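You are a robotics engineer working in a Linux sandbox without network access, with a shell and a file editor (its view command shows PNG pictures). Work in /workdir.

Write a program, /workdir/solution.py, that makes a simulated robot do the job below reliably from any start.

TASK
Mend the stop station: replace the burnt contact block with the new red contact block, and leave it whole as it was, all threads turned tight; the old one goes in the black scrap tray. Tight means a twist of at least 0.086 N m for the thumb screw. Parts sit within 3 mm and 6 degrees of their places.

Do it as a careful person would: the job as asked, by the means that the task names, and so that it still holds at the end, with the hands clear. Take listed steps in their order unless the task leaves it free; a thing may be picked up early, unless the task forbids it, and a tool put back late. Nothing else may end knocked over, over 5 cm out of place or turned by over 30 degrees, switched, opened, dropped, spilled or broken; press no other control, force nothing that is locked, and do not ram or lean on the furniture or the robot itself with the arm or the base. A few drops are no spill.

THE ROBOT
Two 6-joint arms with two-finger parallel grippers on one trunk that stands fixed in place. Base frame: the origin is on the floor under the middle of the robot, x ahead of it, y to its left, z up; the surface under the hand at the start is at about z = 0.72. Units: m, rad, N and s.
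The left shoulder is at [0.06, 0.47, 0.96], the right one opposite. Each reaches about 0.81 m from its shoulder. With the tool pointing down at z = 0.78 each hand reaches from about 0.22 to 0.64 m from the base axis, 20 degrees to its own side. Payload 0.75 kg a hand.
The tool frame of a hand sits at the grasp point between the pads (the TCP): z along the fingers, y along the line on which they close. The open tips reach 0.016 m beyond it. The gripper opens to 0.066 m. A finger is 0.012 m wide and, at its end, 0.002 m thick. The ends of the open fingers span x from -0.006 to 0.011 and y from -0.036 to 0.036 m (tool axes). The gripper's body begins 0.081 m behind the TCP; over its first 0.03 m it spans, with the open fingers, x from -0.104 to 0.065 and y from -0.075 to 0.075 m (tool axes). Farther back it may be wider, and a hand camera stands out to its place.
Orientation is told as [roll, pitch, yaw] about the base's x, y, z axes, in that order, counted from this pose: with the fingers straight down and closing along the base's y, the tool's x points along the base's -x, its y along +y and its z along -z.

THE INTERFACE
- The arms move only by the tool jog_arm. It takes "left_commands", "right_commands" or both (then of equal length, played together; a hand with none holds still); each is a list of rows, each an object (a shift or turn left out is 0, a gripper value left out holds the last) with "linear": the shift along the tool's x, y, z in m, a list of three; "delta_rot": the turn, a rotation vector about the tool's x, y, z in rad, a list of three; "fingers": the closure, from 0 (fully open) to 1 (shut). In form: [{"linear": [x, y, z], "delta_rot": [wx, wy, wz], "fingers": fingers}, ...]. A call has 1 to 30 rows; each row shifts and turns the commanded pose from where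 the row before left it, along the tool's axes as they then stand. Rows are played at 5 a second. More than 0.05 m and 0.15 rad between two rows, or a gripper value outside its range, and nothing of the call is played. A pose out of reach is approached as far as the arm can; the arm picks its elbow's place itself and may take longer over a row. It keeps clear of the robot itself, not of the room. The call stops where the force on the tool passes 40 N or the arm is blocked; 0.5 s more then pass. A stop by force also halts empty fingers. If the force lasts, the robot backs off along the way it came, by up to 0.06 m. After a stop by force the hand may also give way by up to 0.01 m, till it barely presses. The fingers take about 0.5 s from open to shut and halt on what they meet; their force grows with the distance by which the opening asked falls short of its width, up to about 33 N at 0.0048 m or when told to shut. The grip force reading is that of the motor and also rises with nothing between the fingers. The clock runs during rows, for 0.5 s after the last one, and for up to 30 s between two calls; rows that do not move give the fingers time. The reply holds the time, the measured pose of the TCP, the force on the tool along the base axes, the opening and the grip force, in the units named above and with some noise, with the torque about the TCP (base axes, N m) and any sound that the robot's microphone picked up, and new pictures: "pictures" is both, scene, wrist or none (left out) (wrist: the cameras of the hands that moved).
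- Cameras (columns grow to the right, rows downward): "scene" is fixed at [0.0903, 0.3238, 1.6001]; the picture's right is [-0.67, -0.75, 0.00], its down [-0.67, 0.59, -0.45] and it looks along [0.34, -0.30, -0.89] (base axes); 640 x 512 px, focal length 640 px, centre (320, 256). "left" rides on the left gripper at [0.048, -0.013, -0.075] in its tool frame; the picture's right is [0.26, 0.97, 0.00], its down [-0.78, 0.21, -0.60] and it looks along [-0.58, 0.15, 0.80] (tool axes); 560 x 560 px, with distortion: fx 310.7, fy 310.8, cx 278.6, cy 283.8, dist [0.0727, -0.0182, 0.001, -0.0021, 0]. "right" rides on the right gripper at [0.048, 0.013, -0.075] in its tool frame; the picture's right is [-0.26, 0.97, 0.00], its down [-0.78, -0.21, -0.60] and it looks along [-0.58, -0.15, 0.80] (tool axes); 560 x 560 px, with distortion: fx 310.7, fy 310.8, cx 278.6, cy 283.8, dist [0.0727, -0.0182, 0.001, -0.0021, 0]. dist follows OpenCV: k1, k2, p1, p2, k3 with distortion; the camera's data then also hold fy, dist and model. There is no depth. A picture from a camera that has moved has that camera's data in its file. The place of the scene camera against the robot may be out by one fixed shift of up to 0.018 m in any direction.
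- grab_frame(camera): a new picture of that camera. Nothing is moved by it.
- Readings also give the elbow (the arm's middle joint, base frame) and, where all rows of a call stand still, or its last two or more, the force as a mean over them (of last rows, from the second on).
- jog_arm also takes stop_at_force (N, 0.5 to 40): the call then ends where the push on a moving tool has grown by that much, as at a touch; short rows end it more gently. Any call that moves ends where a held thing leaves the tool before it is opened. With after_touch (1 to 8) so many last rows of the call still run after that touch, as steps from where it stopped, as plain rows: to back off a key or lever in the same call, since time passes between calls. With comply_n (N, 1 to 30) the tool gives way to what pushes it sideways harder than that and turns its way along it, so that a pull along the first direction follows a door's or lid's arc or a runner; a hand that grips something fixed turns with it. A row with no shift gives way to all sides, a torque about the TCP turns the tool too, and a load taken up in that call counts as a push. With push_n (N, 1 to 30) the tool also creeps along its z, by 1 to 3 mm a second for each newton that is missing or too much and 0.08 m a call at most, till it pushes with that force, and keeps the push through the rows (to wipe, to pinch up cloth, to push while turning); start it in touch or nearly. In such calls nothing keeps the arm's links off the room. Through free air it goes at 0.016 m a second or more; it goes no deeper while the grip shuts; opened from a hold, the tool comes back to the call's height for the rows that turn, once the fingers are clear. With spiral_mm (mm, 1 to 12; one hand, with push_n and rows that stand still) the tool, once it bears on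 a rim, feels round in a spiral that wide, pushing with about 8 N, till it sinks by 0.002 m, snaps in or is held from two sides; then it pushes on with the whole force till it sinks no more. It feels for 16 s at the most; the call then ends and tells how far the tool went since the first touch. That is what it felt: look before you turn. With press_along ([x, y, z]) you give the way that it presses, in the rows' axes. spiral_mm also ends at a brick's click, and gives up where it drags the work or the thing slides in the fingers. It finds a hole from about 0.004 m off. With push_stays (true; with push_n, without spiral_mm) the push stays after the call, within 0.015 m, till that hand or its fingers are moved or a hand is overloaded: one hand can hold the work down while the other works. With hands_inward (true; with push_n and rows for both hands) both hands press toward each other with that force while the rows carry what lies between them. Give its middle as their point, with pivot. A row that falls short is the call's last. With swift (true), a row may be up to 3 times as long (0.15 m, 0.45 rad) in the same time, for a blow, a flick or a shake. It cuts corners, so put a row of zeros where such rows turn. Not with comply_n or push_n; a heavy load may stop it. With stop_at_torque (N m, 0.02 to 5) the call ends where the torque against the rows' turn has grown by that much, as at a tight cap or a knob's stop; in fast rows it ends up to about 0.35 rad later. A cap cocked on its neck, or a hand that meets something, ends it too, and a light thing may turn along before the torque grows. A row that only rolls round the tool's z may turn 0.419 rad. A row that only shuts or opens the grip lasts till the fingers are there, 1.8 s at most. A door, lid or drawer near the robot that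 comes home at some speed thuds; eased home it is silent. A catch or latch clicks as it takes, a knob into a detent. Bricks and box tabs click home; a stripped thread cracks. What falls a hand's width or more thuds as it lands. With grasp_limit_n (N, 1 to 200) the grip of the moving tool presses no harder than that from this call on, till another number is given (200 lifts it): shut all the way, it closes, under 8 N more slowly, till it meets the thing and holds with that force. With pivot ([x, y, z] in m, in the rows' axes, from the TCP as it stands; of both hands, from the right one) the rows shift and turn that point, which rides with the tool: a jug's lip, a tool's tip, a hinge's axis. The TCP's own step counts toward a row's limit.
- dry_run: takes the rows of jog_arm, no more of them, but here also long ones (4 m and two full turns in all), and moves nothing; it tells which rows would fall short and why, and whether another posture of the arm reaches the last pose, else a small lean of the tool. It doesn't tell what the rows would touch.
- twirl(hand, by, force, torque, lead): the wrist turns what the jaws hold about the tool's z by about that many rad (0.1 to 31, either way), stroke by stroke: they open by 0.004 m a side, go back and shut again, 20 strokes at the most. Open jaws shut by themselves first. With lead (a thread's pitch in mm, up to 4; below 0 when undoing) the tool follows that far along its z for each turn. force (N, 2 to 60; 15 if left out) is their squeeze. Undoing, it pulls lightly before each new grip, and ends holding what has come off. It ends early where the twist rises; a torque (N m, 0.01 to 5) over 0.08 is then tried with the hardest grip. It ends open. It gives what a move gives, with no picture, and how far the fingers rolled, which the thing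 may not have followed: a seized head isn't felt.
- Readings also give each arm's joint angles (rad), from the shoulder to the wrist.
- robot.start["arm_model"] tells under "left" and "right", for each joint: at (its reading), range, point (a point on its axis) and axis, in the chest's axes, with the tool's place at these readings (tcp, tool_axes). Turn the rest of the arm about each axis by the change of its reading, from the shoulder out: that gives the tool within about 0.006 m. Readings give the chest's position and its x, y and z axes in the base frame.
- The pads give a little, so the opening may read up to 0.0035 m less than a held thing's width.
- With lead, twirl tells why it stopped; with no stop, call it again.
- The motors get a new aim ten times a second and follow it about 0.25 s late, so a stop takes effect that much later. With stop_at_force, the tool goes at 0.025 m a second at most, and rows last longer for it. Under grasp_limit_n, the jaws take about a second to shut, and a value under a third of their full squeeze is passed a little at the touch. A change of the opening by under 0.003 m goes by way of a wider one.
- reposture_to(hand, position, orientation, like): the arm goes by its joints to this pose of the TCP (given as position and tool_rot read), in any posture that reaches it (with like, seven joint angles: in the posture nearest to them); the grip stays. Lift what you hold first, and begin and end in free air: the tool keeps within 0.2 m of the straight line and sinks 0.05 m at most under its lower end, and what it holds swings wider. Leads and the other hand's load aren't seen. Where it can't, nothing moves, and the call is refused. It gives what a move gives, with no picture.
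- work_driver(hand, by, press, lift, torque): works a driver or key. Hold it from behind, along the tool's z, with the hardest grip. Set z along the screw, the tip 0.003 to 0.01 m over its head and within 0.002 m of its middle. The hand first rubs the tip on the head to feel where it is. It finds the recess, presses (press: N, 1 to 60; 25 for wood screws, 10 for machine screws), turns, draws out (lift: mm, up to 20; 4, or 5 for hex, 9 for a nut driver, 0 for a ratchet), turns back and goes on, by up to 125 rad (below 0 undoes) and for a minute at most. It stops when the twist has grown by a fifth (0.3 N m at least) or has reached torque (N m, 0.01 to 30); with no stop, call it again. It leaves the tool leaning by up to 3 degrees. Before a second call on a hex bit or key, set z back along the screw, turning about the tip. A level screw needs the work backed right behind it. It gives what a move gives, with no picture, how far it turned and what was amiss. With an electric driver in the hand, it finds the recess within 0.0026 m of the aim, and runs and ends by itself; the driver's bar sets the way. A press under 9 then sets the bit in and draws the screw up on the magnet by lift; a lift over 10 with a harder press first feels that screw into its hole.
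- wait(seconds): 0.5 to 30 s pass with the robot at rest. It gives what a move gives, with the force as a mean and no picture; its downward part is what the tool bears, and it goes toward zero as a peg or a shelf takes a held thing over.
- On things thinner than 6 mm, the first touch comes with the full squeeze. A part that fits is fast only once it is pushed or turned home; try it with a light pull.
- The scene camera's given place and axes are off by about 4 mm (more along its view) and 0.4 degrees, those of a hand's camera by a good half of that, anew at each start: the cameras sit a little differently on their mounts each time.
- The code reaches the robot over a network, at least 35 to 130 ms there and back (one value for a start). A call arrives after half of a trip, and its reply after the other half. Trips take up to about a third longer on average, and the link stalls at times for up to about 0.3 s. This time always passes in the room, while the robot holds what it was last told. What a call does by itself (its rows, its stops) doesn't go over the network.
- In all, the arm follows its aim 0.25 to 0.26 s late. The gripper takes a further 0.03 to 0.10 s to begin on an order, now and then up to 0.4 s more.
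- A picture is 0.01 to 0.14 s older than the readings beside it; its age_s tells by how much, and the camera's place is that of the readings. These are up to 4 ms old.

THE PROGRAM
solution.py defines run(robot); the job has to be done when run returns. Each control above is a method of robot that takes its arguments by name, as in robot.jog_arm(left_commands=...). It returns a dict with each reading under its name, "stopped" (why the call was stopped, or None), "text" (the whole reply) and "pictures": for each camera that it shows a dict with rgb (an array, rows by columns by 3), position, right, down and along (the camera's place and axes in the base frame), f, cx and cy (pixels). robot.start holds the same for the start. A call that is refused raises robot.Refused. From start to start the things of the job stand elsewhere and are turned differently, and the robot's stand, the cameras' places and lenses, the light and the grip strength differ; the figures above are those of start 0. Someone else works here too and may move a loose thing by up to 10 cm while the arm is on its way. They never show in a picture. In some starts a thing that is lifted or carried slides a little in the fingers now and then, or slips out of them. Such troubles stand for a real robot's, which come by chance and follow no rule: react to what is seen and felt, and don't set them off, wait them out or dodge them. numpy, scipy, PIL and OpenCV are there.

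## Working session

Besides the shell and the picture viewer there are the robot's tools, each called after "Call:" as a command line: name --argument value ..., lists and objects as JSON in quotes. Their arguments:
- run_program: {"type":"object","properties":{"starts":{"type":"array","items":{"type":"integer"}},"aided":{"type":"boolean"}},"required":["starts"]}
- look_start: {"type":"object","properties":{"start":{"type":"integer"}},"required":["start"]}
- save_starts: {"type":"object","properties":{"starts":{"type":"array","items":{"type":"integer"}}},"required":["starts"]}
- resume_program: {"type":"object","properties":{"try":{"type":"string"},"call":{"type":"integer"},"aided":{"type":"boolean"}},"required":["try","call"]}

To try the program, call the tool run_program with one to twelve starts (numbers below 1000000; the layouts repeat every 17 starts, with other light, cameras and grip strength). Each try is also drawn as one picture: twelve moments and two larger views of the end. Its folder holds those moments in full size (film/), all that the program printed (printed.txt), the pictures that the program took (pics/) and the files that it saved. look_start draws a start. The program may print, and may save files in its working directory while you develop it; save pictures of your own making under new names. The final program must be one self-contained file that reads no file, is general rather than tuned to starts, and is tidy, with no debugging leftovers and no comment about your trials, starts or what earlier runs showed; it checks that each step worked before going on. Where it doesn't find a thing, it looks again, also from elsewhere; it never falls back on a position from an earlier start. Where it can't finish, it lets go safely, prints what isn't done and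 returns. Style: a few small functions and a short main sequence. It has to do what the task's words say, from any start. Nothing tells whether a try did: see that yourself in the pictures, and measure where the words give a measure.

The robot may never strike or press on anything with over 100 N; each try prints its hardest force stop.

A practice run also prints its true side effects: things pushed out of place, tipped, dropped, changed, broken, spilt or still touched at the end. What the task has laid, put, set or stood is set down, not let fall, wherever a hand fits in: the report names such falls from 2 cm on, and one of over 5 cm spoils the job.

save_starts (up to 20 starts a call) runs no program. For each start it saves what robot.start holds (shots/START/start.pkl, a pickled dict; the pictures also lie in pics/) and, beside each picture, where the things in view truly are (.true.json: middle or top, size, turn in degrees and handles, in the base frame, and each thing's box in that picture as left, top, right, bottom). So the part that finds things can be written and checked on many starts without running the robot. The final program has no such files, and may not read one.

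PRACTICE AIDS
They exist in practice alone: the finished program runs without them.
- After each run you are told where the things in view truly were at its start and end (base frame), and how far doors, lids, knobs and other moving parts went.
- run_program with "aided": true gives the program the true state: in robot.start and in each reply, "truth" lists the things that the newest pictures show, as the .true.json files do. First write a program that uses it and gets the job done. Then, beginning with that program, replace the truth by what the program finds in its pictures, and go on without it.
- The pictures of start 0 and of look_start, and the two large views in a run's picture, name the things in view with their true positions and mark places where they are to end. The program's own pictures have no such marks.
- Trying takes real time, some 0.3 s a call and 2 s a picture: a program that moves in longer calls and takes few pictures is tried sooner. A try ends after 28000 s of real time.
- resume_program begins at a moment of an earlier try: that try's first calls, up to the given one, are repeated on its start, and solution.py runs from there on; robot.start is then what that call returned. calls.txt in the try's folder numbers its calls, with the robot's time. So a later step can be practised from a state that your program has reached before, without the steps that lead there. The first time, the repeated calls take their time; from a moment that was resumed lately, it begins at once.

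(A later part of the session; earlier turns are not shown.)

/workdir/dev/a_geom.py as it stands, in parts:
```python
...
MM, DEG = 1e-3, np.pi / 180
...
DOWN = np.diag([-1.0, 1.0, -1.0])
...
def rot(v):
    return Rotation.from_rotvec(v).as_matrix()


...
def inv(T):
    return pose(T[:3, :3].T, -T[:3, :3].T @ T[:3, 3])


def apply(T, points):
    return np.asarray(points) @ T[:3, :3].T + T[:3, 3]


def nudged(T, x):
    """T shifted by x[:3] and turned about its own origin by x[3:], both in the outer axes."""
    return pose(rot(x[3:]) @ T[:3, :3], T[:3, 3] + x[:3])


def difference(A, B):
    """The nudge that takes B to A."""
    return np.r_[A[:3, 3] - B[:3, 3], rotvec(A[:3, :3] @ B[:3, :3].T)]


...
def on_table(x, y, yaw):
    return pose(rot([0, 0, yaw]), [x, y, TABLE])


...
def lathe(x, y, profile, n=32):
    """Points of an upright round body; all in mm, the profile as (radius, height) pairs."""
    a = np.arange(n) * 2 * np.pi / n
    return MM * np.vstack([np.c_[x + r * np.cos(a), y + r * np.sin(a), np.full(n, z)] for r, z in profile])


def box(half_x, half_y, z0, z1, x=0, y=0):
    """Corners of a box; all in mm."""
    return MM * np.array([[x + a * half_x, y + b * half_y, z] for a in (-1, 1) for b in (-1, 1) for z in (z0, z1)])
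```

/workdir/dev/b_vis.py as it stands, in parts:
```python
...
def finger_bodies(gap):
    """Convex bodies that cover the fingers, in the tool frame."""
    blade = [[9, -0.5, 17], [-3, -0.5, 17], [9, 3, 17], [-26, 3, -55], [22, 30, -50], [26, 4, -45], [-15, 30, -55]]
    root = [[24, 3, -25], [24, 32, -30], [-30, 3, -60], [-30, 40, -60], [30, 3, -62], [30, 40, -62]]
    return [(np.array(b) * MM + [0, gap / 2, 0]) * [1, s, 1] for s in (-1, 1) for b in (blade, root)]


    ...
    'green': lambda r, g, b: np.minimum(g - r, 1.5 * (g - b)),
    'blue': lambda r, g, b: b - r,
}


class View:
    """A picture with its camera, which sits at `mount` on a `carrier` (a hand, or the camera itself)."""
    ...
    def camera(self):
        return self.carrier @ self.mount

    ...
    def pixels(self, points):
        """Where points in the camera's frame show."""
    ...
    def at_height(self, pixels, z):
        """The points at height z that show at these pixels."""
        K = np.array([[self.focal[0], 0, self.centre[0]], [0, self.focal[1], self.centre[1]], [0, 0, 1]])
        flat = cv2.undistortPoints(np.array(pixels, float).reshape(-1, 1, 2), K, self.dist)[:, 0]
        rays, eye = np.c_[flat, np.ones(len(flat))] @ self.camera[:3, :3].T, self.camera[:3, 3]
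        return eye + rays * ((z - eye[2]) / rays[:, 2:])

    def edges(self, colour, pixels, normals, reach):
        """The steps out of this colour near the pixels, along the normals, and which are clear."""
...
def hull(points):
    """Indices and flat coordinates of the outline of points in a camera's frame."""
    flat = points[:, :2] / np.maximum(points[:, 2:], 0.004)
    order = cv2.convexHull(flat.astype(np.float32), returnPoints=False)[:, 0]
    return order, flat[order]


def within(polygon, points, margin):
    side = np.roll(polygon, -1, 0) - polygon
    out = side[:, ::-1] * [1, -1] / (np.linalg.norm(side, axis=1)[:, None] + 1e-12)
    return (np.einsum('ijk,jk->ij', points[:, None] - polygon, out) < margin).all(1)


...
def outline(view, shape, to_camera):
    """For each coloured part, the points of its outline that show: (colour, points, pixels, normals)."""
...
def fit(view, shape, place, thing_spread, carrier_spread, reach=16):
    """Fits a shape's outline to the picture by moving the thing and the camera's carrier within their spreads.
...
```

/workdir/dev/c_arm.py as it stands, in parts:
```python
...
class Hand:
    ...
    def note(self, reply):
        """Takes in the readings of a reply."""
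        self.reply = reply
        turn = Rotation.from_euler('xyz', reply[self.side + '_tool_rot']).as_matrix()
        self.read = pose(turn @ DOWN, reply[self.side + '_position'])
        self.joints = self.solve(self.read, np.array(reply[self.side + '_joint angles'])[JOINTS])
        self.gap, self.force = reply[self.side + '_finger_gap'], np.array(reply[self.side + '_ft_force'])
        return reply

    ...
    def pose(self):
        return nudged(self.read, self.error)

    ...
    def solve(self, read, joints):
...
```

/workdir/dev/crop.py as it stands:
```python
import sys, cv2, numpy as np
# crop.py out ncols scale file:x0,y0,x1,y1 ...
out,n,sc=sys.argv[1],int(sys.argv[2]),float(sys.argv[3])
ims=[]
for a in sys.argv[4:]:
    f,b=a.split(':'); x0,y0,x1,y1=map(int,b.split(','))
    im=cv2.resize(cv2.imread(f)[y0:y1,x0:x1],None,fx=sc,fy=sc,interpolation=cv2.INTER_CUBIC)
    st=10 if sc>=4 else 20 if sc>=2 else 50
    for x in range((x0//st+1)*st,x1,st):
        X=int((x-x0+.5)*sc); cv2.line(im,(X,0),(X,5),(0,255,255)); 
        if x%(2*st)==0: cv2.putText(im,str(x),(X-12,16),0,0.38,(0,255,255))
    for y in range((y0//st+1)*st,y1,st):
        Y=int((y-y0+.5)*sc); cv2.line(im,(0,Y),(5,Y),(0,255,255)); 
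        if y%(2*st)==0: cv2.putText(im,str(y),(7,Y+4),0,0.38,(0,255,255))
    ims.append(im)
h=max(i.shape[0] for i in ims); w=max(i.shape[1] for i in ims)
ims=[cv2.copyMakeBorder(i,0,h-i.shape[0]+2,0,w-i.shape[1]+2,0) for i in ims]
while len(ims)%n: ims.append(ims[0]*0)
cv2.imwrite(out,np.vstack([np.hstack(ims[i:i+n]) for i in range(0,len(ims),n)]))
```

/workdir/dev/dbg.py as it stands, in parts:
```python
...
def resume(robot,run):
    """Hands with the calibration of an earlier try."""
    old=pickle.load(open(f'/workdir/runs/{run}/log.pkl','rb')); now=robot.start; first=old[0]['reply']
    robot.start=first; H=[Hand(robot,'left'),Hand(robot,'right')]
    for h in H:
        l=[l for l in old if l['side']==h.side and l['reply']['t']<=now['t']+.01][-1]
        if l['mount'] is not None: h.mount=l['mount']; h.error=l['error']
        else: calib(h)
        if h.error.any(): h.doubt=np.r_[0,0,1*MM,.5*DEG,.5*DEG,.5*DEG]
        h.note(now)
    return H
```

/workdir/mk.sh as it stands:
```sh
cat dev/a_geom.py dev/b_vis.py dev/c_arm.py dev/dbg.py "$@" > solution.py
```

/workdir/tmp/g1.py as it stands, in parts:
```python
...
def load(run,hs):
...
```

View /workdir/tmp/m.png

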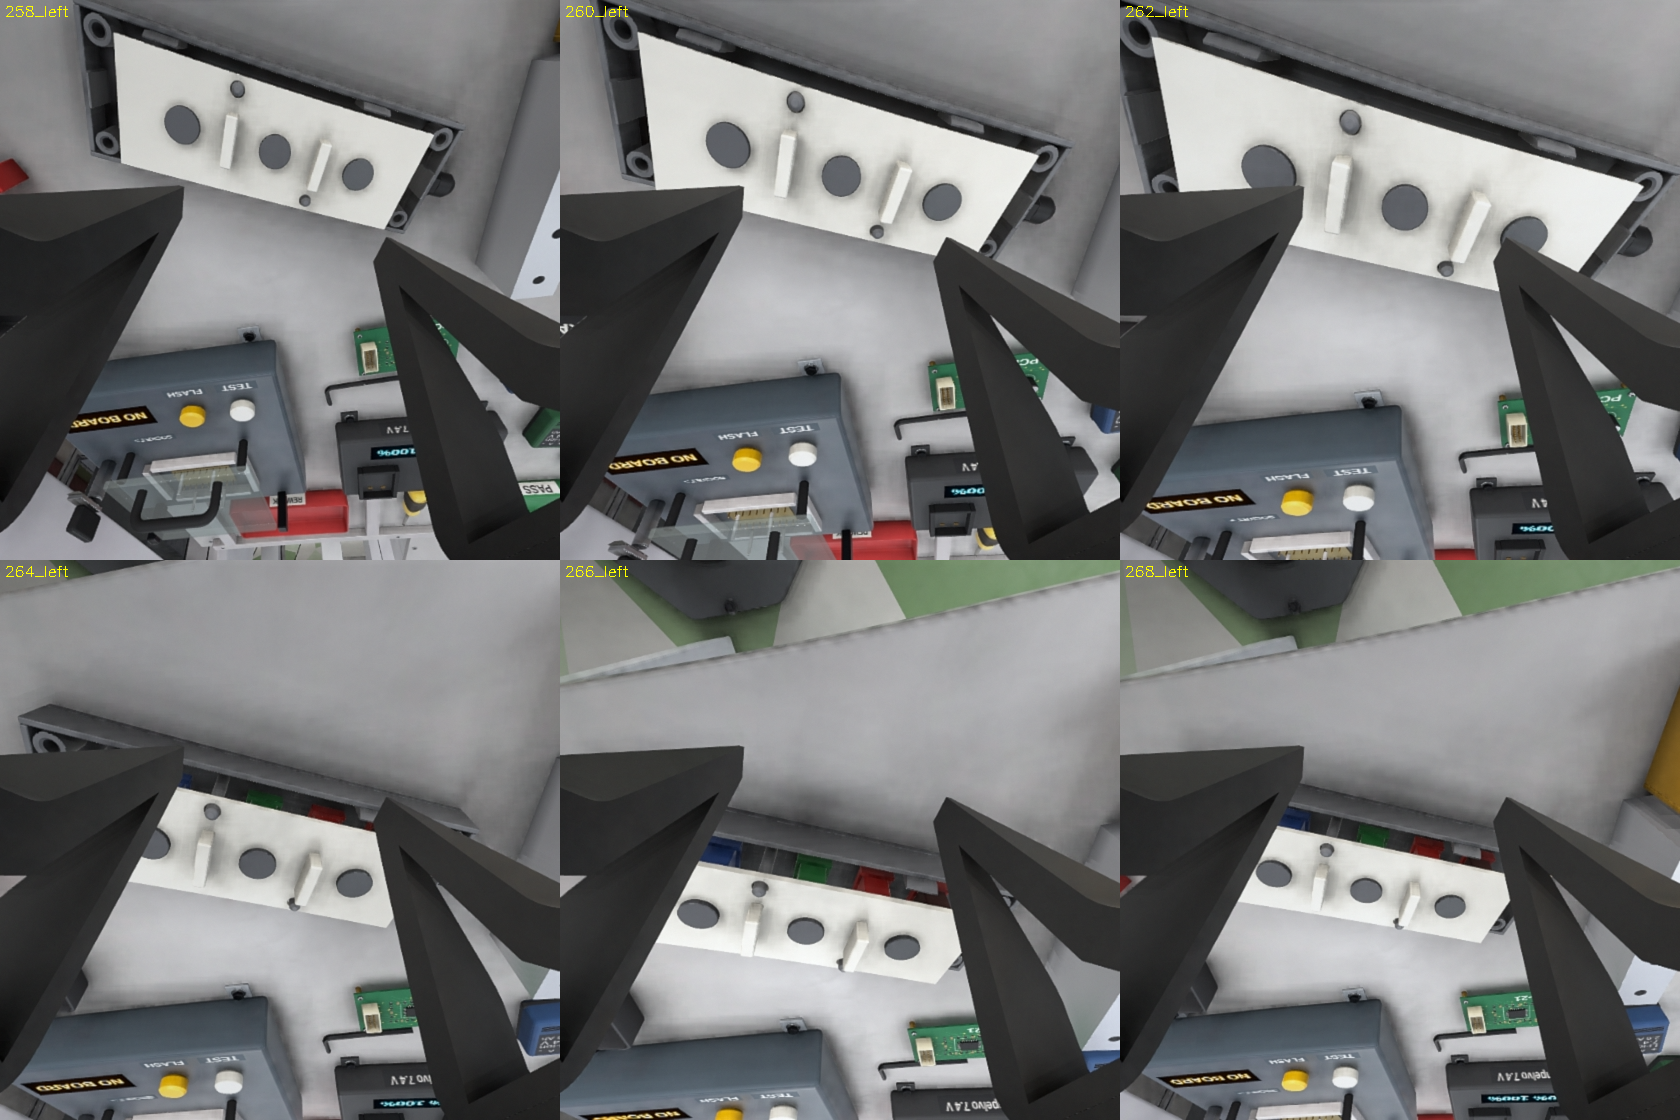

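View /workdir/tmp/m2.png

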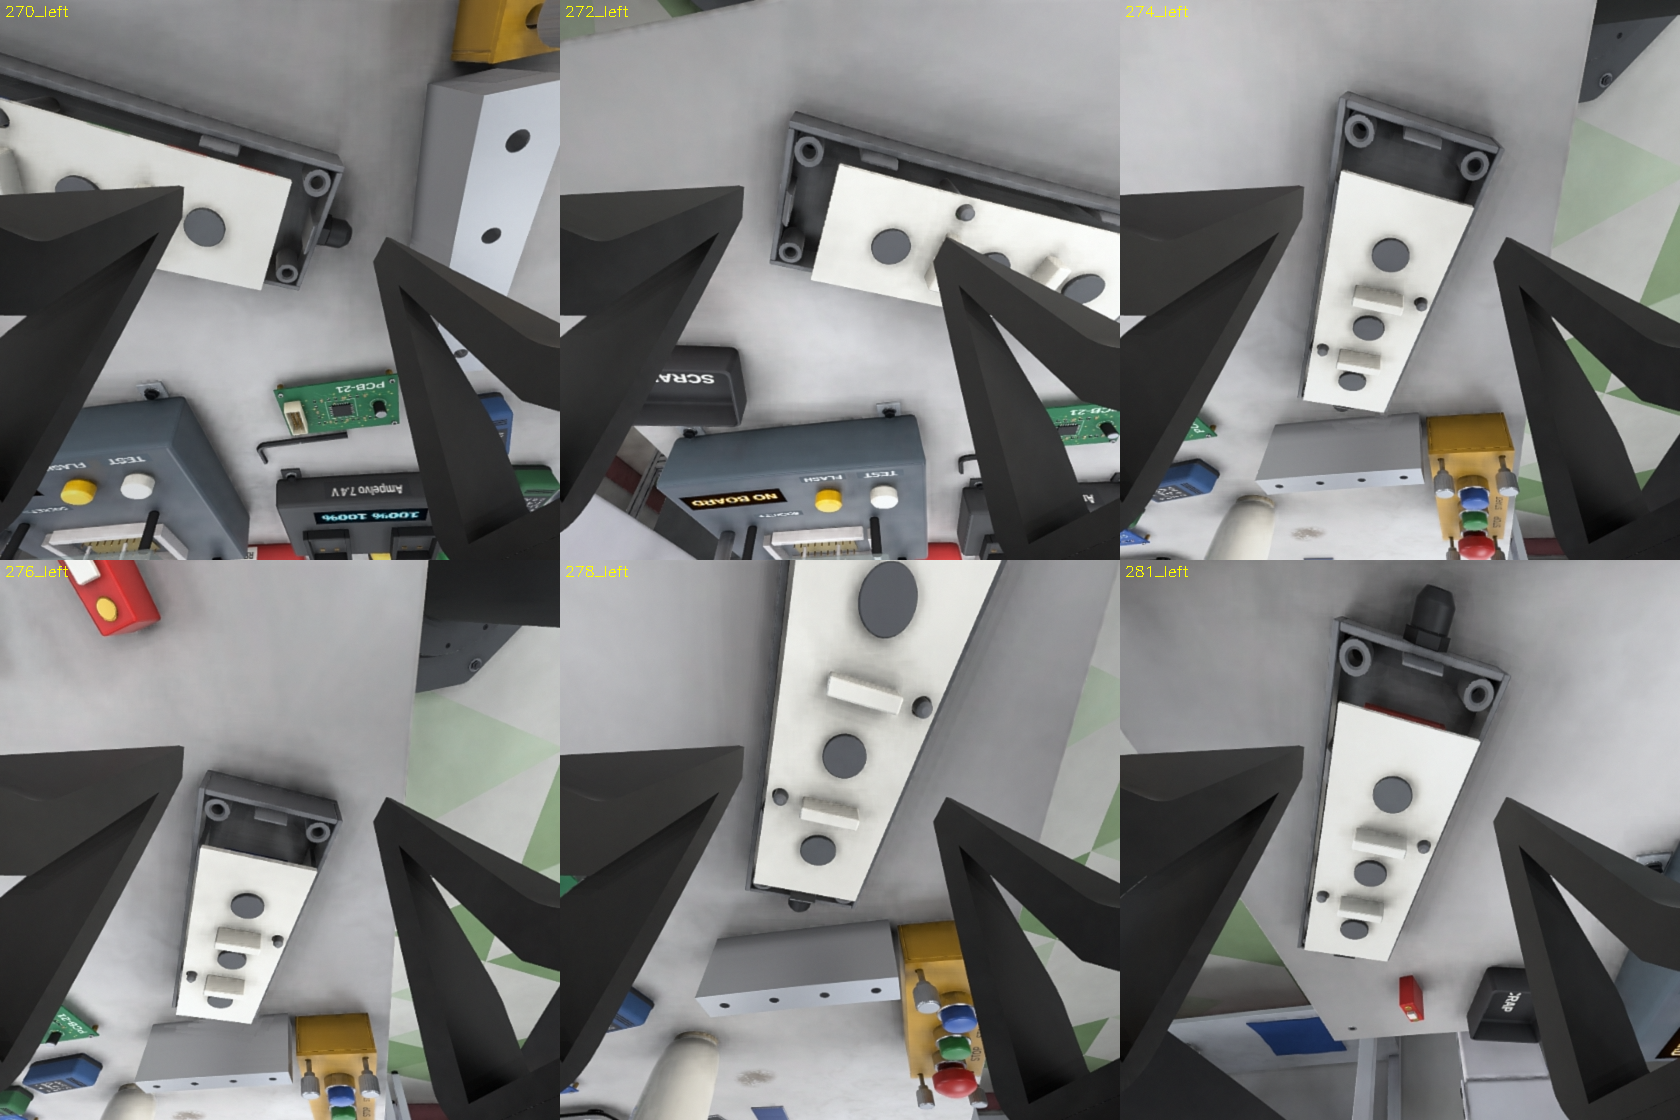

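```bash
cd /workdir && P=runs/011_start0/pics; python dev/crop.py tmp/m.png 2 4 $P/262_left.png:170,80,390,300 $P/266_left.png:150,240,370,440 $P/278_left.png:180,90,400,350 $P/268_left.png:180,220,400,400; cat $P/282_left.true.json 2>/dev/null | head -c 2500; ls $P | head -20; python - <<E
import pickle
L=pickle.load(open('runs/011_start0/log.pkl','rb'))
for t in L[-1]['reply']['truth']:
    if 'plate' in t['name'] or 'base' in t['name'] or 'block' in t['name']: print(t)
E
```

```text
241_right.json
241_right.png
247_left.json
247_left.png
249_left.json
249_left.png
251_left.json
251_left.png
254_left.json
254_left.png
258_left.json
258_left.png
260_left.json
260_left.png
262_left.json
262_left.png
264_left.json
264_left.png
266_left.json
266_left.png
{'name': 'stop station base', 'centre': [0.366, 0.189, 0.741], 'size': [0.228, 0.072, 0.042], 'yaw': -114.0, 'tilt': 0, 'foot_top_z': [0.72, 0.762]}
{'name': 'white shield plate', 'centre': [0.363, 0.181, 0.761], 'size': [0.164, 0.058, 0.014], 'yaw': -114.0, 'tilt': 0, 'foot_top_z': [0.754, 0.769]}
{'name': 'red contact block', 'centre': [0.361, -0.006, 0.735], 'size': [0.014, 0.034, 0.03], 'yaw': -170.0, 'tilt': 0, 'foot_top_z': [0.72, 0.75]}
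```

View /workdir/tmp/m.png

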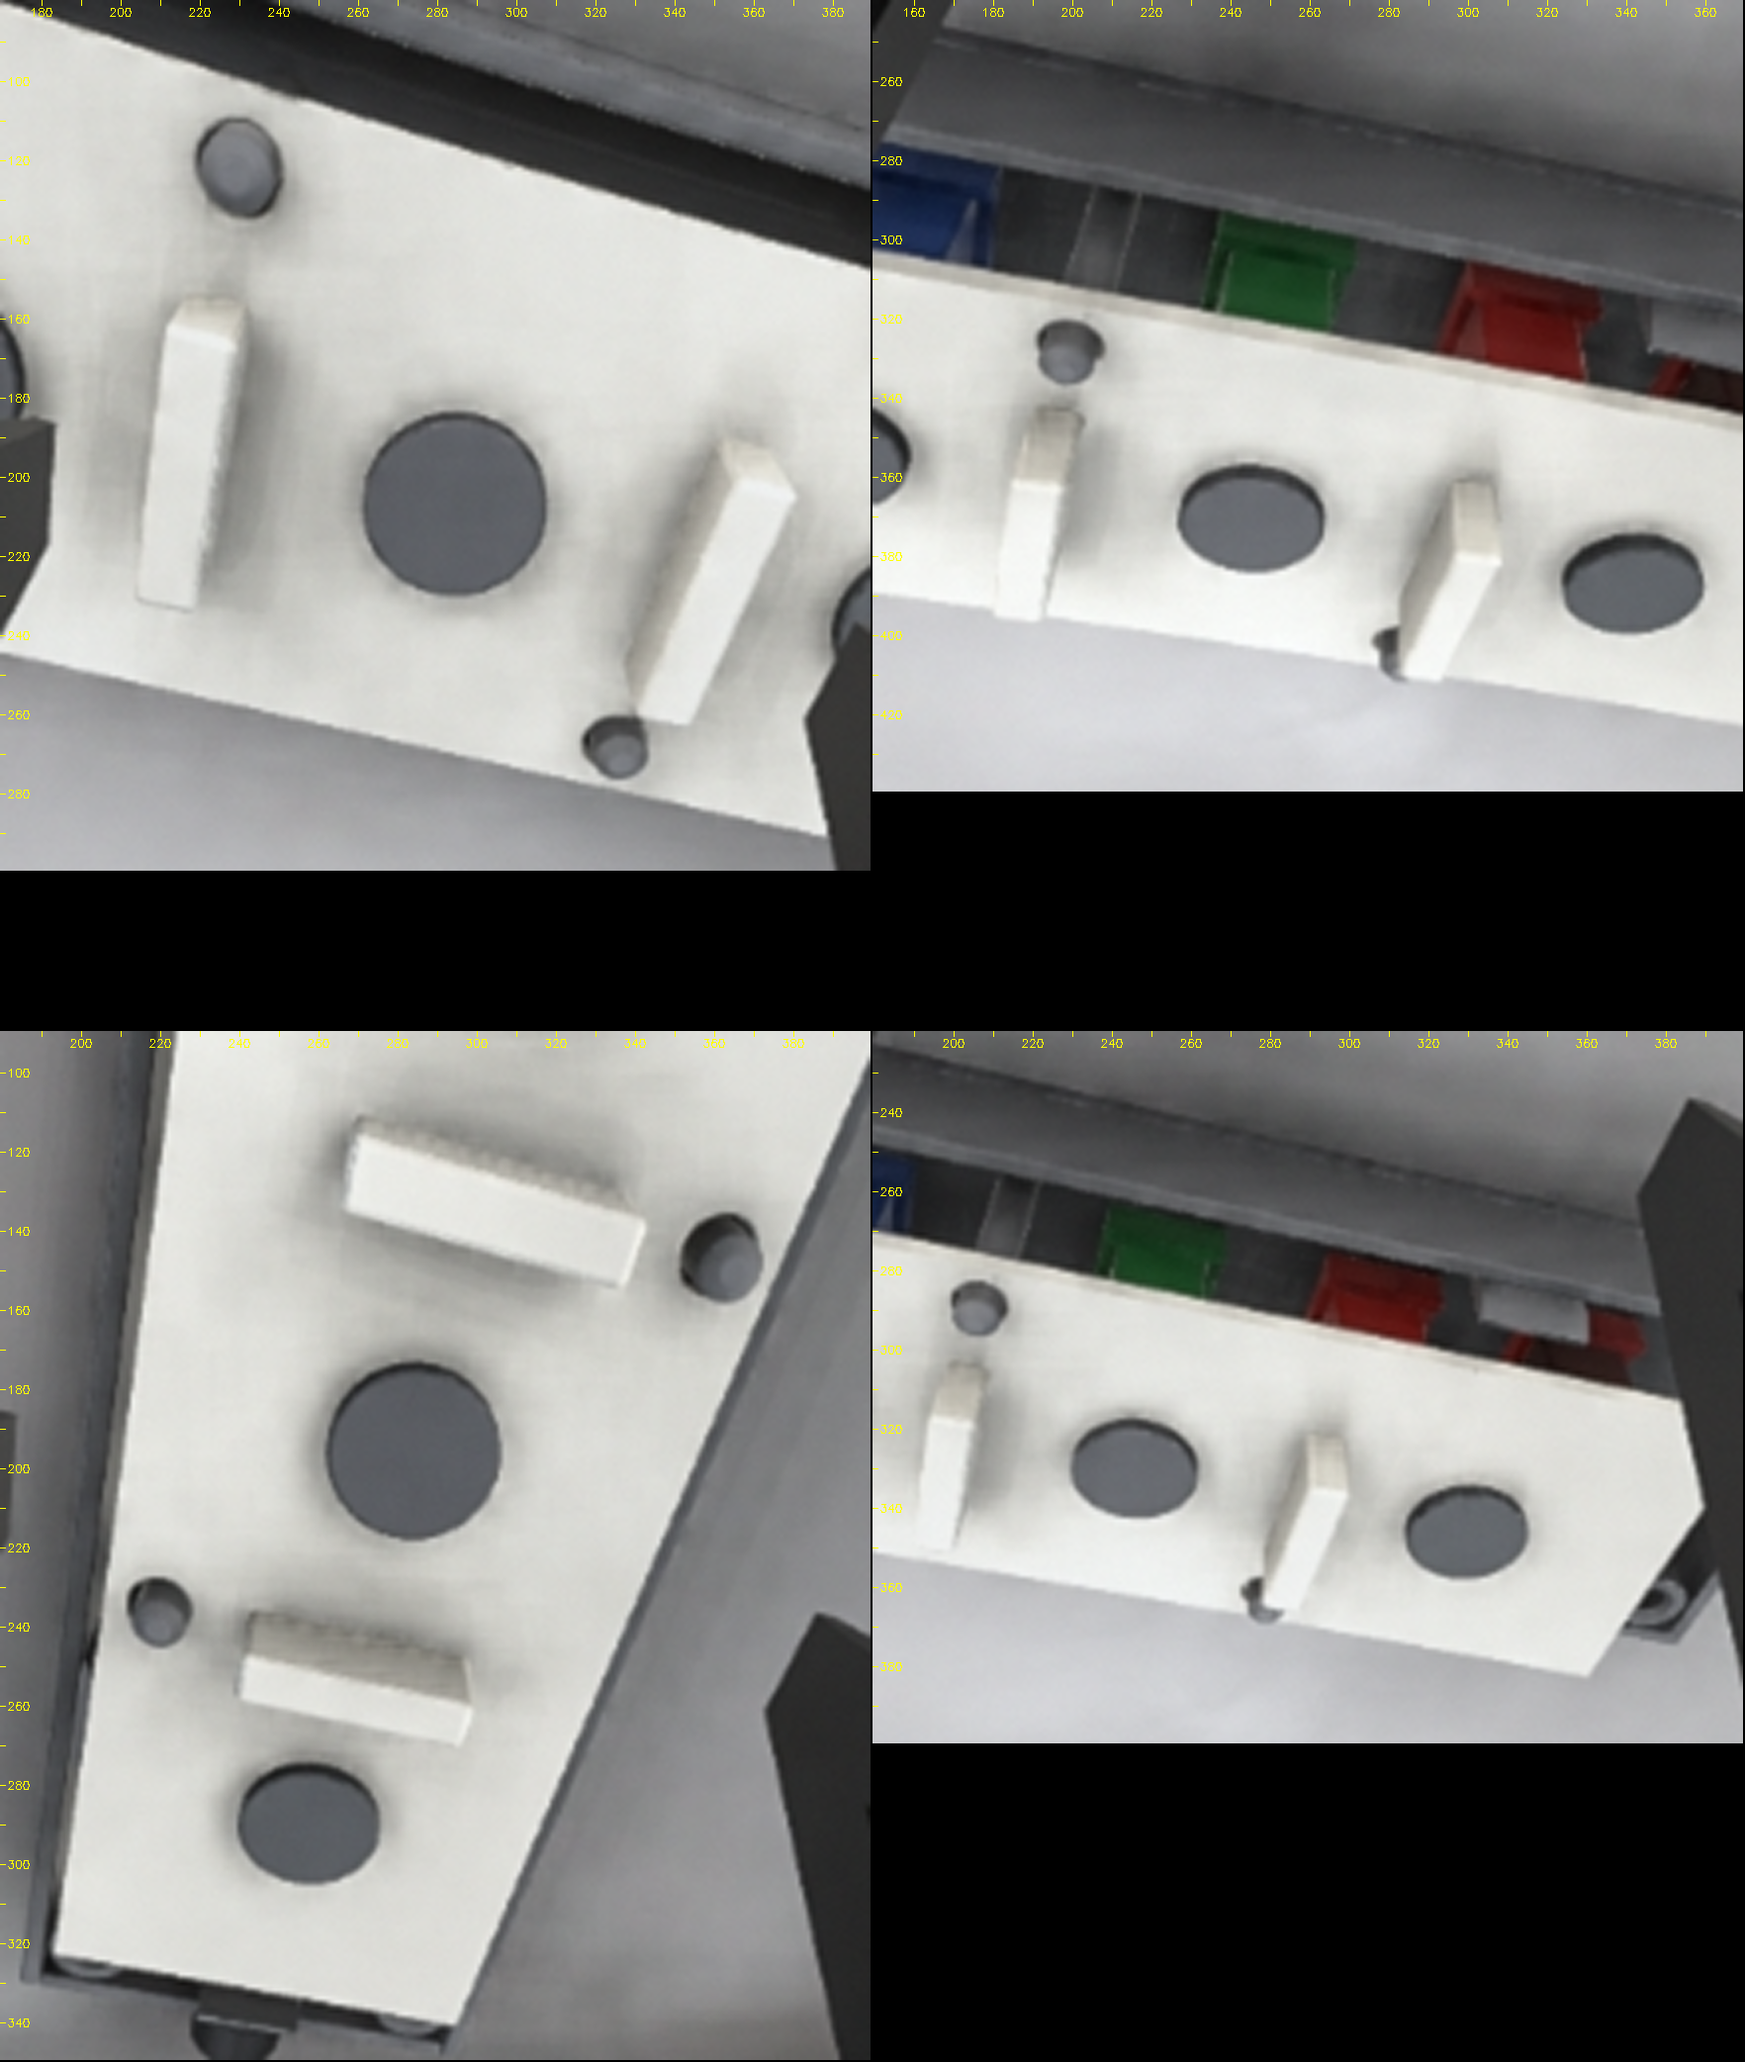

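```bash
cd /workdir && cat tmp/g1.py; cat runs/011_start0/calls.txt | tail -42 | cut -c1-150
```

```text
exec(open('dev/vis0.py').read())
names='lx ly z0 z1 rb zb1 rb2 zb2 rr zr1 zr2 rr3 zr3 rr4 zr4 zb0 rr0 zr0'.split()
g=np.array([105.2,36.1,22,56.5,12.3,73.5,11,75.5,18.7,74,81.5,15.3,84,9.7,86.3,67,12,67])*1e-3; g0=g.copy()
def parts(g):
    lx,ly,z0,z1,rb,zb1,rb2,zb2,rr,zr1,zr2,rr3,zr3,rr4,zr4,zb0,rr0,zr0=g
    btn=lambda x:np.r_[ring((x,0),rb,zb0),ring((x,0),rb,zb1),ring((x,0),rb2,zb2)]
    c=(-.05,0)
    P=[('yellow',box(lx,ly,z0,z1)),('green',btn(0)),('blue',btn(.05)),('red',np.r_[ring(c,rr0,zr0),ring(c,rr,zr1),ring(c,rr,zr2),ring(c,rr3,zr3),ring(c,rr4,zr4)])]
    P+=[(None,np.r_[ring((x,y),.008,.054,12),ring((x,y),.008,.072,12)]) for x in(-.095,.095) for y in(-.026,.026)]
    P+=[(None,np.r_[ring((x,0),.015,.054,12),ring((x,0),.015,.056,12)]) for x in(-.05,0,.05)]
    return P
def samples(v,T,P,fing):
    Tc=inv(v.T)@T; H=[hull(app(Tc,p)) for _,p in P]; dist=[np.linalg.norm(app(Tc,p).mean(0)) for _,p in P]; FH=[hull(app(inv(v.T),f))[1] for f in fing]; out=[]
    for k,(col,p) in enumerate(P):
        if col is None: continue
        i,xy=H[k]; j=np.roll(i,-1)
        m=np.maximum(1,np.minimum(np.linalg.norm(np.roll(xy,-1,0)-xy,axis=1)*v.K[0,0]/6,80).astype(int))
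        I,J=np.repeat(i,m),np.repeat(j,m); t=np.concatenate([(np.arange(a)+.5)/a for a in m])[:,None]
        C=app(Tc,p[I]*(1-t)+p[J]*t); C2=app(Tc,p[I]*(.99-t)+p[J]*(t+.01)); uv=v.pix(C); d=v.pix(C2)-uv; n=np.c_[d[:,1],-d[:,0]]/np.linalg.norm(d,axis=1)[:,None]
        xy=C[:,:2]/C[:,2:]; ok=(C[:,2]>.02)&(uv>6).all(1)&(uv<np.array(v.rgb.shape[1::-1])-7).all(1)&(np.linalg.norm(xy,axis=1)<1.3)
        for l in range(1,len(P)):
            if l!=k and (k==0 or (dist[l]<dist[k] and l<8)): ok&=~inside(H[l][1],xy,.008)
        for f in FH: ok&=~inside(f,xy,.01)
        out.append((k,col,I[ok],J[ok],t[ok],uv[ok],n[ok]))
    return out
def load(run,hs):
    L=pickle.load(open(f'runs/{run}/log.pkl','rb')); lid=[t for t in L[0]['truth'] if t['name']=='stop station lid'][0]
    T=pose(rot([0,0,np.radians(lid['yaw'])]),lid['centre'][:2]+[.72]); out=[]
    for h in hs:
        sh=cam_shift(L[0],h); print(h,sh*1e3)
        for r in L[2:]:
            if h in r.get('pictures',{}):
                v=View(r['pictures'][h]); v.tool=tool(r,h); v.T[:3,3]+=v.tool[:3,:3]@sh; v.gap=r[h+'_finger_gap']; v.true=T; v.q=r[h+'_joint angles']; v.h=h
                v.F={c:feature(v,c).astype(np.float16).astype(np.float32) for c in['yellow','red','green','blue']}; v.fing=[app(v.tool,f) for f in finger_hulls(v.gap)]; out.append(v)
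    return out
def track(v,T,P,reaches,sp=.01,sr=.06):
    T0=T; piv=v.tool[:3,3]; x=np.zeros(6)
    mk=lambda x: pose(rot(x[3:]),piv+x[:3]-rot(x[3:])@piv)@T0
    for reach in reaches:
        S=samples(v,mk(x),P,v.fing); pts=[];tg=[];nn=[];C=[]; tot=0
        for k,col,I,J,t,uv,n in S:
            if not len(I): continue
            off,ok=search(v.F[col],uv,n,reach); p=P[k][1]; tot+=len(I)
            pts.append((p[I]*(1-t)+p[J]*t)[ok]); tg.append((uv+off[:,None]*n)[ok]); nn.append(n[ok]); C.append((k,I[ok],J[ok],t[ok]))
        if not tot: return None
        pts,tg,nn=map(np.concatenate,(pts,tg,nn)); W=1/np.array([sp]*3+[sr]*3)**2
        if len(pts)<10: return None
        f=lambda x:((v.project(app(mk(x),pts))-tg)*nn).sum(1)
        for it in range(4):
            r=f(x); Jm=np.array([(f(x+1e-6*e)-r)/1e-6 for e in np.eye(6)]).T; s=max(.5,.25*reach); w=1/(1+(r/s)**2)/(4*s*s)
            x=x-np.linalg.solve(Jm.T@(Jm*w[:,None])+np.diag(W),Jm.T@(w*r)+W*x)
    v.C=(C,tg,nn); v.r=f(x); v.tot=tot; v.sd=np.sqrt(np.diag(np.linalg.inv(Jm.T@(Jm*w[:,None])+np.diag(W))))
    return mk(x)
def draw(v,T,P):
    im=v.rgb[...,::-1].astype(np.uint8).copy()
    for k,col,I,J,t,uv,n in samples(v,T,P,v.fing):
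        for p in uv: cv2.circle(im,tuple(np.round(p).astype(int)),1,(255,0,255),-1)
    for f in v.fing: cv2.polylines(im,[v.pix(np.c_[hull(app(inv(v.T),f))[1],np.ones(len(hull(app(inv(v.T),f))[1]))]).astype(np.int32)],True,(0,255,255))
    return im
if __name__=='__main__':
  V=load('003_start0',['left'])+load('004_start8',['left'])[:20]
  P=parts(g)
  for v in V: v.fit=track(v,v.true,P,[40,40,25,25,15,10,6,4,3])
  V=[v for v in V if v.fit is not None]
  for rnd in range(8):
    good=[v for v in V if (abs(v.r)<1.5).sum()>.6*v.tot]; n_=len(g); H=np.diag(np.full(n_,1/.004**2)); b=H@(g-g0)
    Ps=[parts(g)]+[parts(g+1e-6*e) for e in np.eye(n_)]
    for v in good:
        C,tg,nn=v.C; pts=lambda P:np.concatenate([P[k][1][I]*(1-t)+P[k][1][J]*t for k,I,J,t in C])
        f=lambda x,p:((v.project(app(v.fit@pose(rot(x[3:]),x[:3]),p))-tg)*nn).sum(1); p0=pts(Ps[0]); z=np.zeros(6); r=f(z,p0)
        Jg=np.array([(f(z,pts(Q))-r)/1e-6 for Q in Ps[1:]]).T; Jx=np.array([(f(1e-6*e,p0)-r)/1e-6 for e in np.eye(6)]).T; w=1/(1+(r/.7)**2)
        A=Jx.T@(Jx*w[:,None])+np.eye(6)*100; B=Jg.T@(Jx*w[:,None]); H+=Jg.T@(Jg*w[:,None])-B@np.linalg.solve(A,B.T); b+=Jg.T@(w*r)-B@np.linalg.solve(A,Jx.T@(w*r))
    H[7,7]+=1e10; b[7]+=1e10*(g[7]-.0752)
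    g=g-np.linalg.solve(H,b); P=parts(g); rnd==7 and print(len(good),dict(zip(names,np.round(g*1e3,2).tolist())))
    for v in V: v.fit=track(v,v.fit,P,[6,4,3,3])
  for i,v in enumerate(V):
    true=v.true@inv(v.fit)@v.tool
    print(i,v.tool[:3,3],'q',np.round(v.q,2)[[0,1,3,5,6]],'d',np.round((true[:3,3]-v.tool[:3,3])*1e3,1),np.round(np.degrees(log(true[:3,:3]@v.tool[:3,:3].T)),2),'n %d/%d med %.2f'%((abs(v.r)<1).sum(),v.tot,np.median(abs(v.r))),np.round(v.sd[:3].max()*1e3,1),np.round(np.degrees(v.sd[3:].max()),2))
  cv2.imwrite('tmp/m.png',np.hstack([cv2.resize(draw(V[i],V[i].fit,P)[250:,:400],None,fx=2,fy=2) for i in(19,20)]))
203 432.7 s jog_arm
204 434.7 s jog_arm
205 433.6 s jog_arm
206 439.8 s jog_arm
207 441.1 s jog_arm
208 442.5 s jog_arm
209 443.3 s jog_arm
210 444.3 s jog_arm
211 445.1 s jog_arm
212 446.1 s jog_arm
213 446.9 s jog_arm
214 447.9 s jog_arm
215 448.7 s jog_arm
216 450.6 s jog_arm
217 451.9 s jog_arm
218 452.8 s jog_arm
219 453.8 s jog_arm
220 457.6 s jog_arm
221 458.4 s jog_arm
222 459.4 s jog_arm
223 460.2 s jog_arm
224 461.2 s jog_arm
225 462.0 s jog_arm
226 463.0 s jog_arm
227 463.8 s jog_arm
228 464.8 s jog_arm
229 465.6 s jog_arm
230 466.6 s jog_arm
231 467.4 s jog_arm
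232 468.8 s jog_arm
233 469.6 s jog_arm
234 471.4 s jog_arm
235 472.2 s jog_arm
236 475.4 s jog_arm
237 476.2 s jog_arm
238 477.2 s jog_arm
239 478.0 s jog_arm
240 479.6 s jog_arm
241 480.4 s jog_arm
242 486.1 s jog_arm
243 486.9 s jog_arm
244 490.1 s jog_arm
```

```bash
cd /workdir && python - <<'E'
s=open('dev/b_vis.py').read()
s=s.replace("""    'blue': lambda r, g, b: b - r,
""","""    'blue': lambda r, g, b: b - r,
    'white': lambda r, g, b: np.minimum(np.minimum(r, g), b),
    'shade': lambda r, g, b: 255 - np.minimum(np.minimum(r, g), b),
""")
open('dev/b_vis.py','w').write(s)
E
cat > dev/geo.py <<'E'
import pickle,sys
for f in('a_geom','b_vis','c_arm'): exec(open(f'/workdir/dev/{f}.py').read())
np.set_printoptions(precision=4, suppress=True, linewidth=220)
def views(run,side=None):
    """All hand views of a run, with the mount and error of the moment."""
    out=[]
    for i,l in enumerate(pickle.load(open(f'/workdir/runs/{run}/log.pkl','rb'))):
        r=l['reply']; s=l['side']
        if l['mount'] is None or s not in r.get('pictures',{}) or (side and s!=side): continue
        v=View(r['pictures'][s]); read=pose(Rotation.from_euler('xyz',r[s+'_tool_rot']).as_matrix()@DOWN,r[s+'_position'])
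        v.read=read; v.carrier=nudged(read,l['error']); v.mount=l['mount']; v.gap=r[s+'_finger_gap']; v.fingers=finger_bodies(v.gap); v.reply=r; v.side=s; v.t=r['t']; out.append(v)
    return out
def draw(v,shape,place,sc=2,im=None):
    if im is None: im=cv2.resize(v.rgb[...,::-1].astype(np.uint8),None,fx=sc,fy=sc,interpolation=cv2.INTER_CUBIC)
    for c,p,px,n in outline(v,shape,inv(v.camera)@place):
        for q in px: cv2.circle(im,tuple(np.round((q+.5)*sc-.5).astype(int)),1,(255,0,255),-1)
    return im
def refine(V,places,make,g,names,fixed=(),rounds=6,reach=5,minshare=.5,g_sd=3):
    """Joint fit of shape parameters g (mm) over views; each view has a free pose."""
    g=np.array(g,float); g0=g.copy()
    for rnd in range(rounds):
        H=np.eye(len(g))/g_sd**2; b=H@(g-g0); shapes=[make(g)]+[make(g+1e-3*e) for e in np.eye(len(g))]; used=0
        for k in fixed: H[names.index(k),names.index(k)]+=1e8
        for i,v in enumerate(V):
            places[i],_,v.share=fit(v,shapes[0],places[i],np.r_[[4*MM]*3,[2*DEG]*3],np.zeros(6),reach)
            if v.share<minshare: continue
            used+=1; tc=inv(v.camera)@places[i]; R=[];JG=[];JX=[]
            allp=[np.vstack([p for _,p in s]) for s in shapes]
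            for c,p,px,n in outline(v,shapes[0],tc):
                tg,ok=v.edges(c,px,n,3)
                # express each outline point through the two nearest hull corners
                part=min((j for j,(cc,q) in enumerate(shapes[0]) if cc==c),key=lambda j:np.abs(p[:,None]-np.clip(p[:,None],shapes[0][j][1].min(0),shapes[0][j][1].max(0))).sum())
                q=shapes[0][part][1]; order,_=hull(apply(tc,q)); A,B=order,np.roll(order,-1); d=q[B]-q[A]
                t=np.clip(np.einsum('ijk,jk->ij',p[:,None]-q[A],d)/((d*d).sum(1)+1e-15),0,1); e=np.linalg.norm(p[:,None]-q[A]-t[...,None]*d,axis=2).argmin(1); t=t[np.arange(len(p)),e][:,None]
                f=lambda s,x:((v.pixels(apply(tc@pose(rot(x[3:]),x[:3]),s[part][1][A[e]]*(1-t)+s[part][1][B[e]]*t))-tg)*n).sum(1)[ok]
                z=np.zeros(6); r=f(shapes[0],z); R.append(r); JG.append(np.array([(f(s,z)-r)/1e-3 for s in shapes[1:]]).T); JX.append(np.array([(f(shapes[0],1e-6*x)-r)/1e-6 for x in np.eye(6)]).T)
            r,Jg,Jx=np.concatenate(R),np.vstack(JG),np.vstack(JX); w=1/(1+(r/.7)**2); v.med=np.median(abs(r))
            A=Jx.T@(Jx*w[:,None])+np.eye(6)*100; B=Jg.T@(Jx*w[:,None]); H+=Jg.T@(Jg*w[:,None])-B@np.linalg.solve(A,B.T); b+=Jg.T@(w*r)-B@np.linalg.solve(A,Jx.T@(w*r))
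        g=g-np.linalg.solve(H,b)
    print(used,'views',dict(zip(names,np.round(g,2).tolist()))); print('   sd',np.round(np.sqrt(np.diag(np.linalg.inv(H))),2)); print('   shares',np.round([v.share for v in V],2))
    return g
def tile(ims,n,out):
    h=max(i.shape[0] for i in ims); w=max(i.shape[1] for i in ims); ims=[cv2.copyMakeBorder(i,0,h-i.shape[0],0,w-i.shape[1],0) for i in ims]
    while len(ims)%n: ims.append(ims[0]*0)
    cv2.imwrite(out,np.vstack([np.hstack(ims[i:i+n]) for i in range(0,len(ims),n)]))
def triangulate(obs):
    """obs: (view, place, pixel) -> point in the place's frame, mm."""
    A=np.zeros((3,3)); b=np.zeros(3); L=[]
    for v,T,px in obs:
        eye=v.camera[:3,3]; d=v.at_height([px],eye[2]-1)[0]-eye; e=apply(inv(T),eye); d=T[:3,:3].T@d/np.linalg.norm(d); P=np.eye(3)-np.outer(d,d); A+=P; b+=P@e; L.append((P,e))
    x=np.linalg.solve(A,b); return np.round(x*1e3,2),np.round([np.linalg.norm(P@(x-e))*1e3 for P,e in L],2)
E
cat > tmp/p1.py <<'E'
exec(open('dev/geo.py').read())
V=views('011_start0','left')[-13:]
names='lx ly z0 z1 r zd dx'.split()
def make(g):
    lx,ly,z0,z1,r,zd,dx=g
    return [('white',box(lx,ly,z0,z1))]+[('shade',lathe(x,0,[(r,z1),(r,zd)])) for x in(-dx,0,dx)]+[(None,box(3,13,36,48.5,x)) for x in(-25,25)]
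g=[82,29,34.3,36.5,9,38,50]
S=on_table(.363,.181,-114*DEG); P=[]
for v in V:
    T,x,s=fit(v,make(g),S,np.r_[5*MM,5*MM,2*MM,DEG,DEG,2*DEG],np.zeros(6),16); P.append(T); print(np.round(difference(T,S)*[1e3,1e3,1e3,57.3,57.3,57.3],1),s)
g=refine(V,P,make,g,names,fixed=['dx','z1'])
for T in P: print(np.round(difference(T,S)*[1e3,1e3,1e3,57.3,57.3,57.3],1))
tri=lambda *o: print(triangulate([(V[i],P[i],p) for i,p in o]))
tri((2,(230,121)),(4,(199,330)),(10,(362,149)),(5,(206,291)))
tri((2,(326,270)),(10,(220,238)))
tri((2,(212.5,163)),(4,(186,360)),(10,(343,138)))
tri((2,(229.5,166)),(4,(197,361.5)),(10,(337,154)))
tri((2,(205,230.5)),(4,(180,395)),(10,(269,116)))
tri((2,(370,204)),(4,(308,381)),(10,(296,270)))
tri((2,(343,262)),(4,(293,411)),(10,(240,258)))
tile([draw(V[i],make(g),P[i])[:800] for i in(2,4,6,10)],2,'tmp/m.png')
E
export OMP_NUM_THREADS=1; python tmp/p1.py
```

```text
[-2.1  0.4  1.3  0.3  0.4 -0.1] 1.0
[-1.3  0.4  1.5  0.3  0.2  0.1] 0.9763513513513513
[-0.6  0.4  1.5  0.4  0.   0.3] 0.9389312977099237
[-1.6  1.1  1.9  0.4  0.2  0.2] 0.8571428571428571
[-1.3  1.3  1.6  0.3 -0.   0.1] 0.7203791469194313
[-1.5  1.4  1.4  0.2  0.   0.1] 0.8275862068965517
[-0.3  0.5  1.5  0.4  0.2  0.3] 0.951048951048951
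[-2.   0.8  2.3  0.4  0.6  0.1] 0.9595375722543352
[-1.6  1.2  2.4  0.2  0.2  0. ] 0.9727626459143969
[-1.7  0.5  3.3  0.3  0.3 -0.1] 0.8571428571428571
[-0.6  0.8  1.8  0.  -0.1  0.2] 0.9927536231884058
[-0.6  0.4  0.8  0.8  0.2  0.2] 0.9737827715355806
[-2.   0.   1.9  0.3  0.3 -0.1] 1.0
13 views {'lx': 81.81, 'ly': 28.96, 'z0': 32.97, 'z1': 36.5, 'r': 8.99, 'zd': 38.78, 'dx': 50.0}
   sd [0.07 0.03 0.13 0.   0.02 0.08 0.  ]
   shares [1.   1.   1.   0.98 1.   1.   1.   1.   0.99 1.   1.   1.   1.  ]
[-2.3  0.4  1.5  0.5  0.7 -0.1]
[-1.5  0.5  1.6  0.5  0.6  0.1]
[-0.8  0.5  1.6  0.6  0.5  0.3]
[-1.2  1.1  1.5  0.8  0.7  0.4]
[-0.6  1.3  1.3  0.9  0.6  0.5]
[-1.   1.6  1.   0.9  0.6  0.5]
[-0.1  0.9  1.   1.   0.6  0.4]
[-2.4  0.9  2.5  0.8  1.5  0.2]
[-1.7  1.5  2.2  0.3  0.6  0. ]
[-1.7  1.1  3.1  0.3  0.6 -0.1]
[-0.7  0.8  1.8  0.2  0.1  0.2]
[-0.5  0.2  0.7  0.7 -0.   0.2]
[-2.2  0.1  2.1  0.4  0.6 -0.1]
(array([ 24.78, -23.47,  38.24]), array([0.48, 0.1 , 0.33, 0.15]))
(array([-24.95,  22.43,  39.04]), array([0.12, 0.12]))
(array([ 27.54, -12.67,  46.72]), array([0.36, 0.28, 0.28]))
(array([ 22.44, -12.83,  46.53]), array([0.24, 0.26, 0.04]))
(array([27.59, 12.69, 47.09]), array([0.35, 0.26, 0.13]))
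(array([-27.37, -12.9 ,  47.14]), array([0.04, 0.07, 0.05]))
(array([-27.49,  12.14,  47.21]), array([0.11, 0.04, 0.08]))
```

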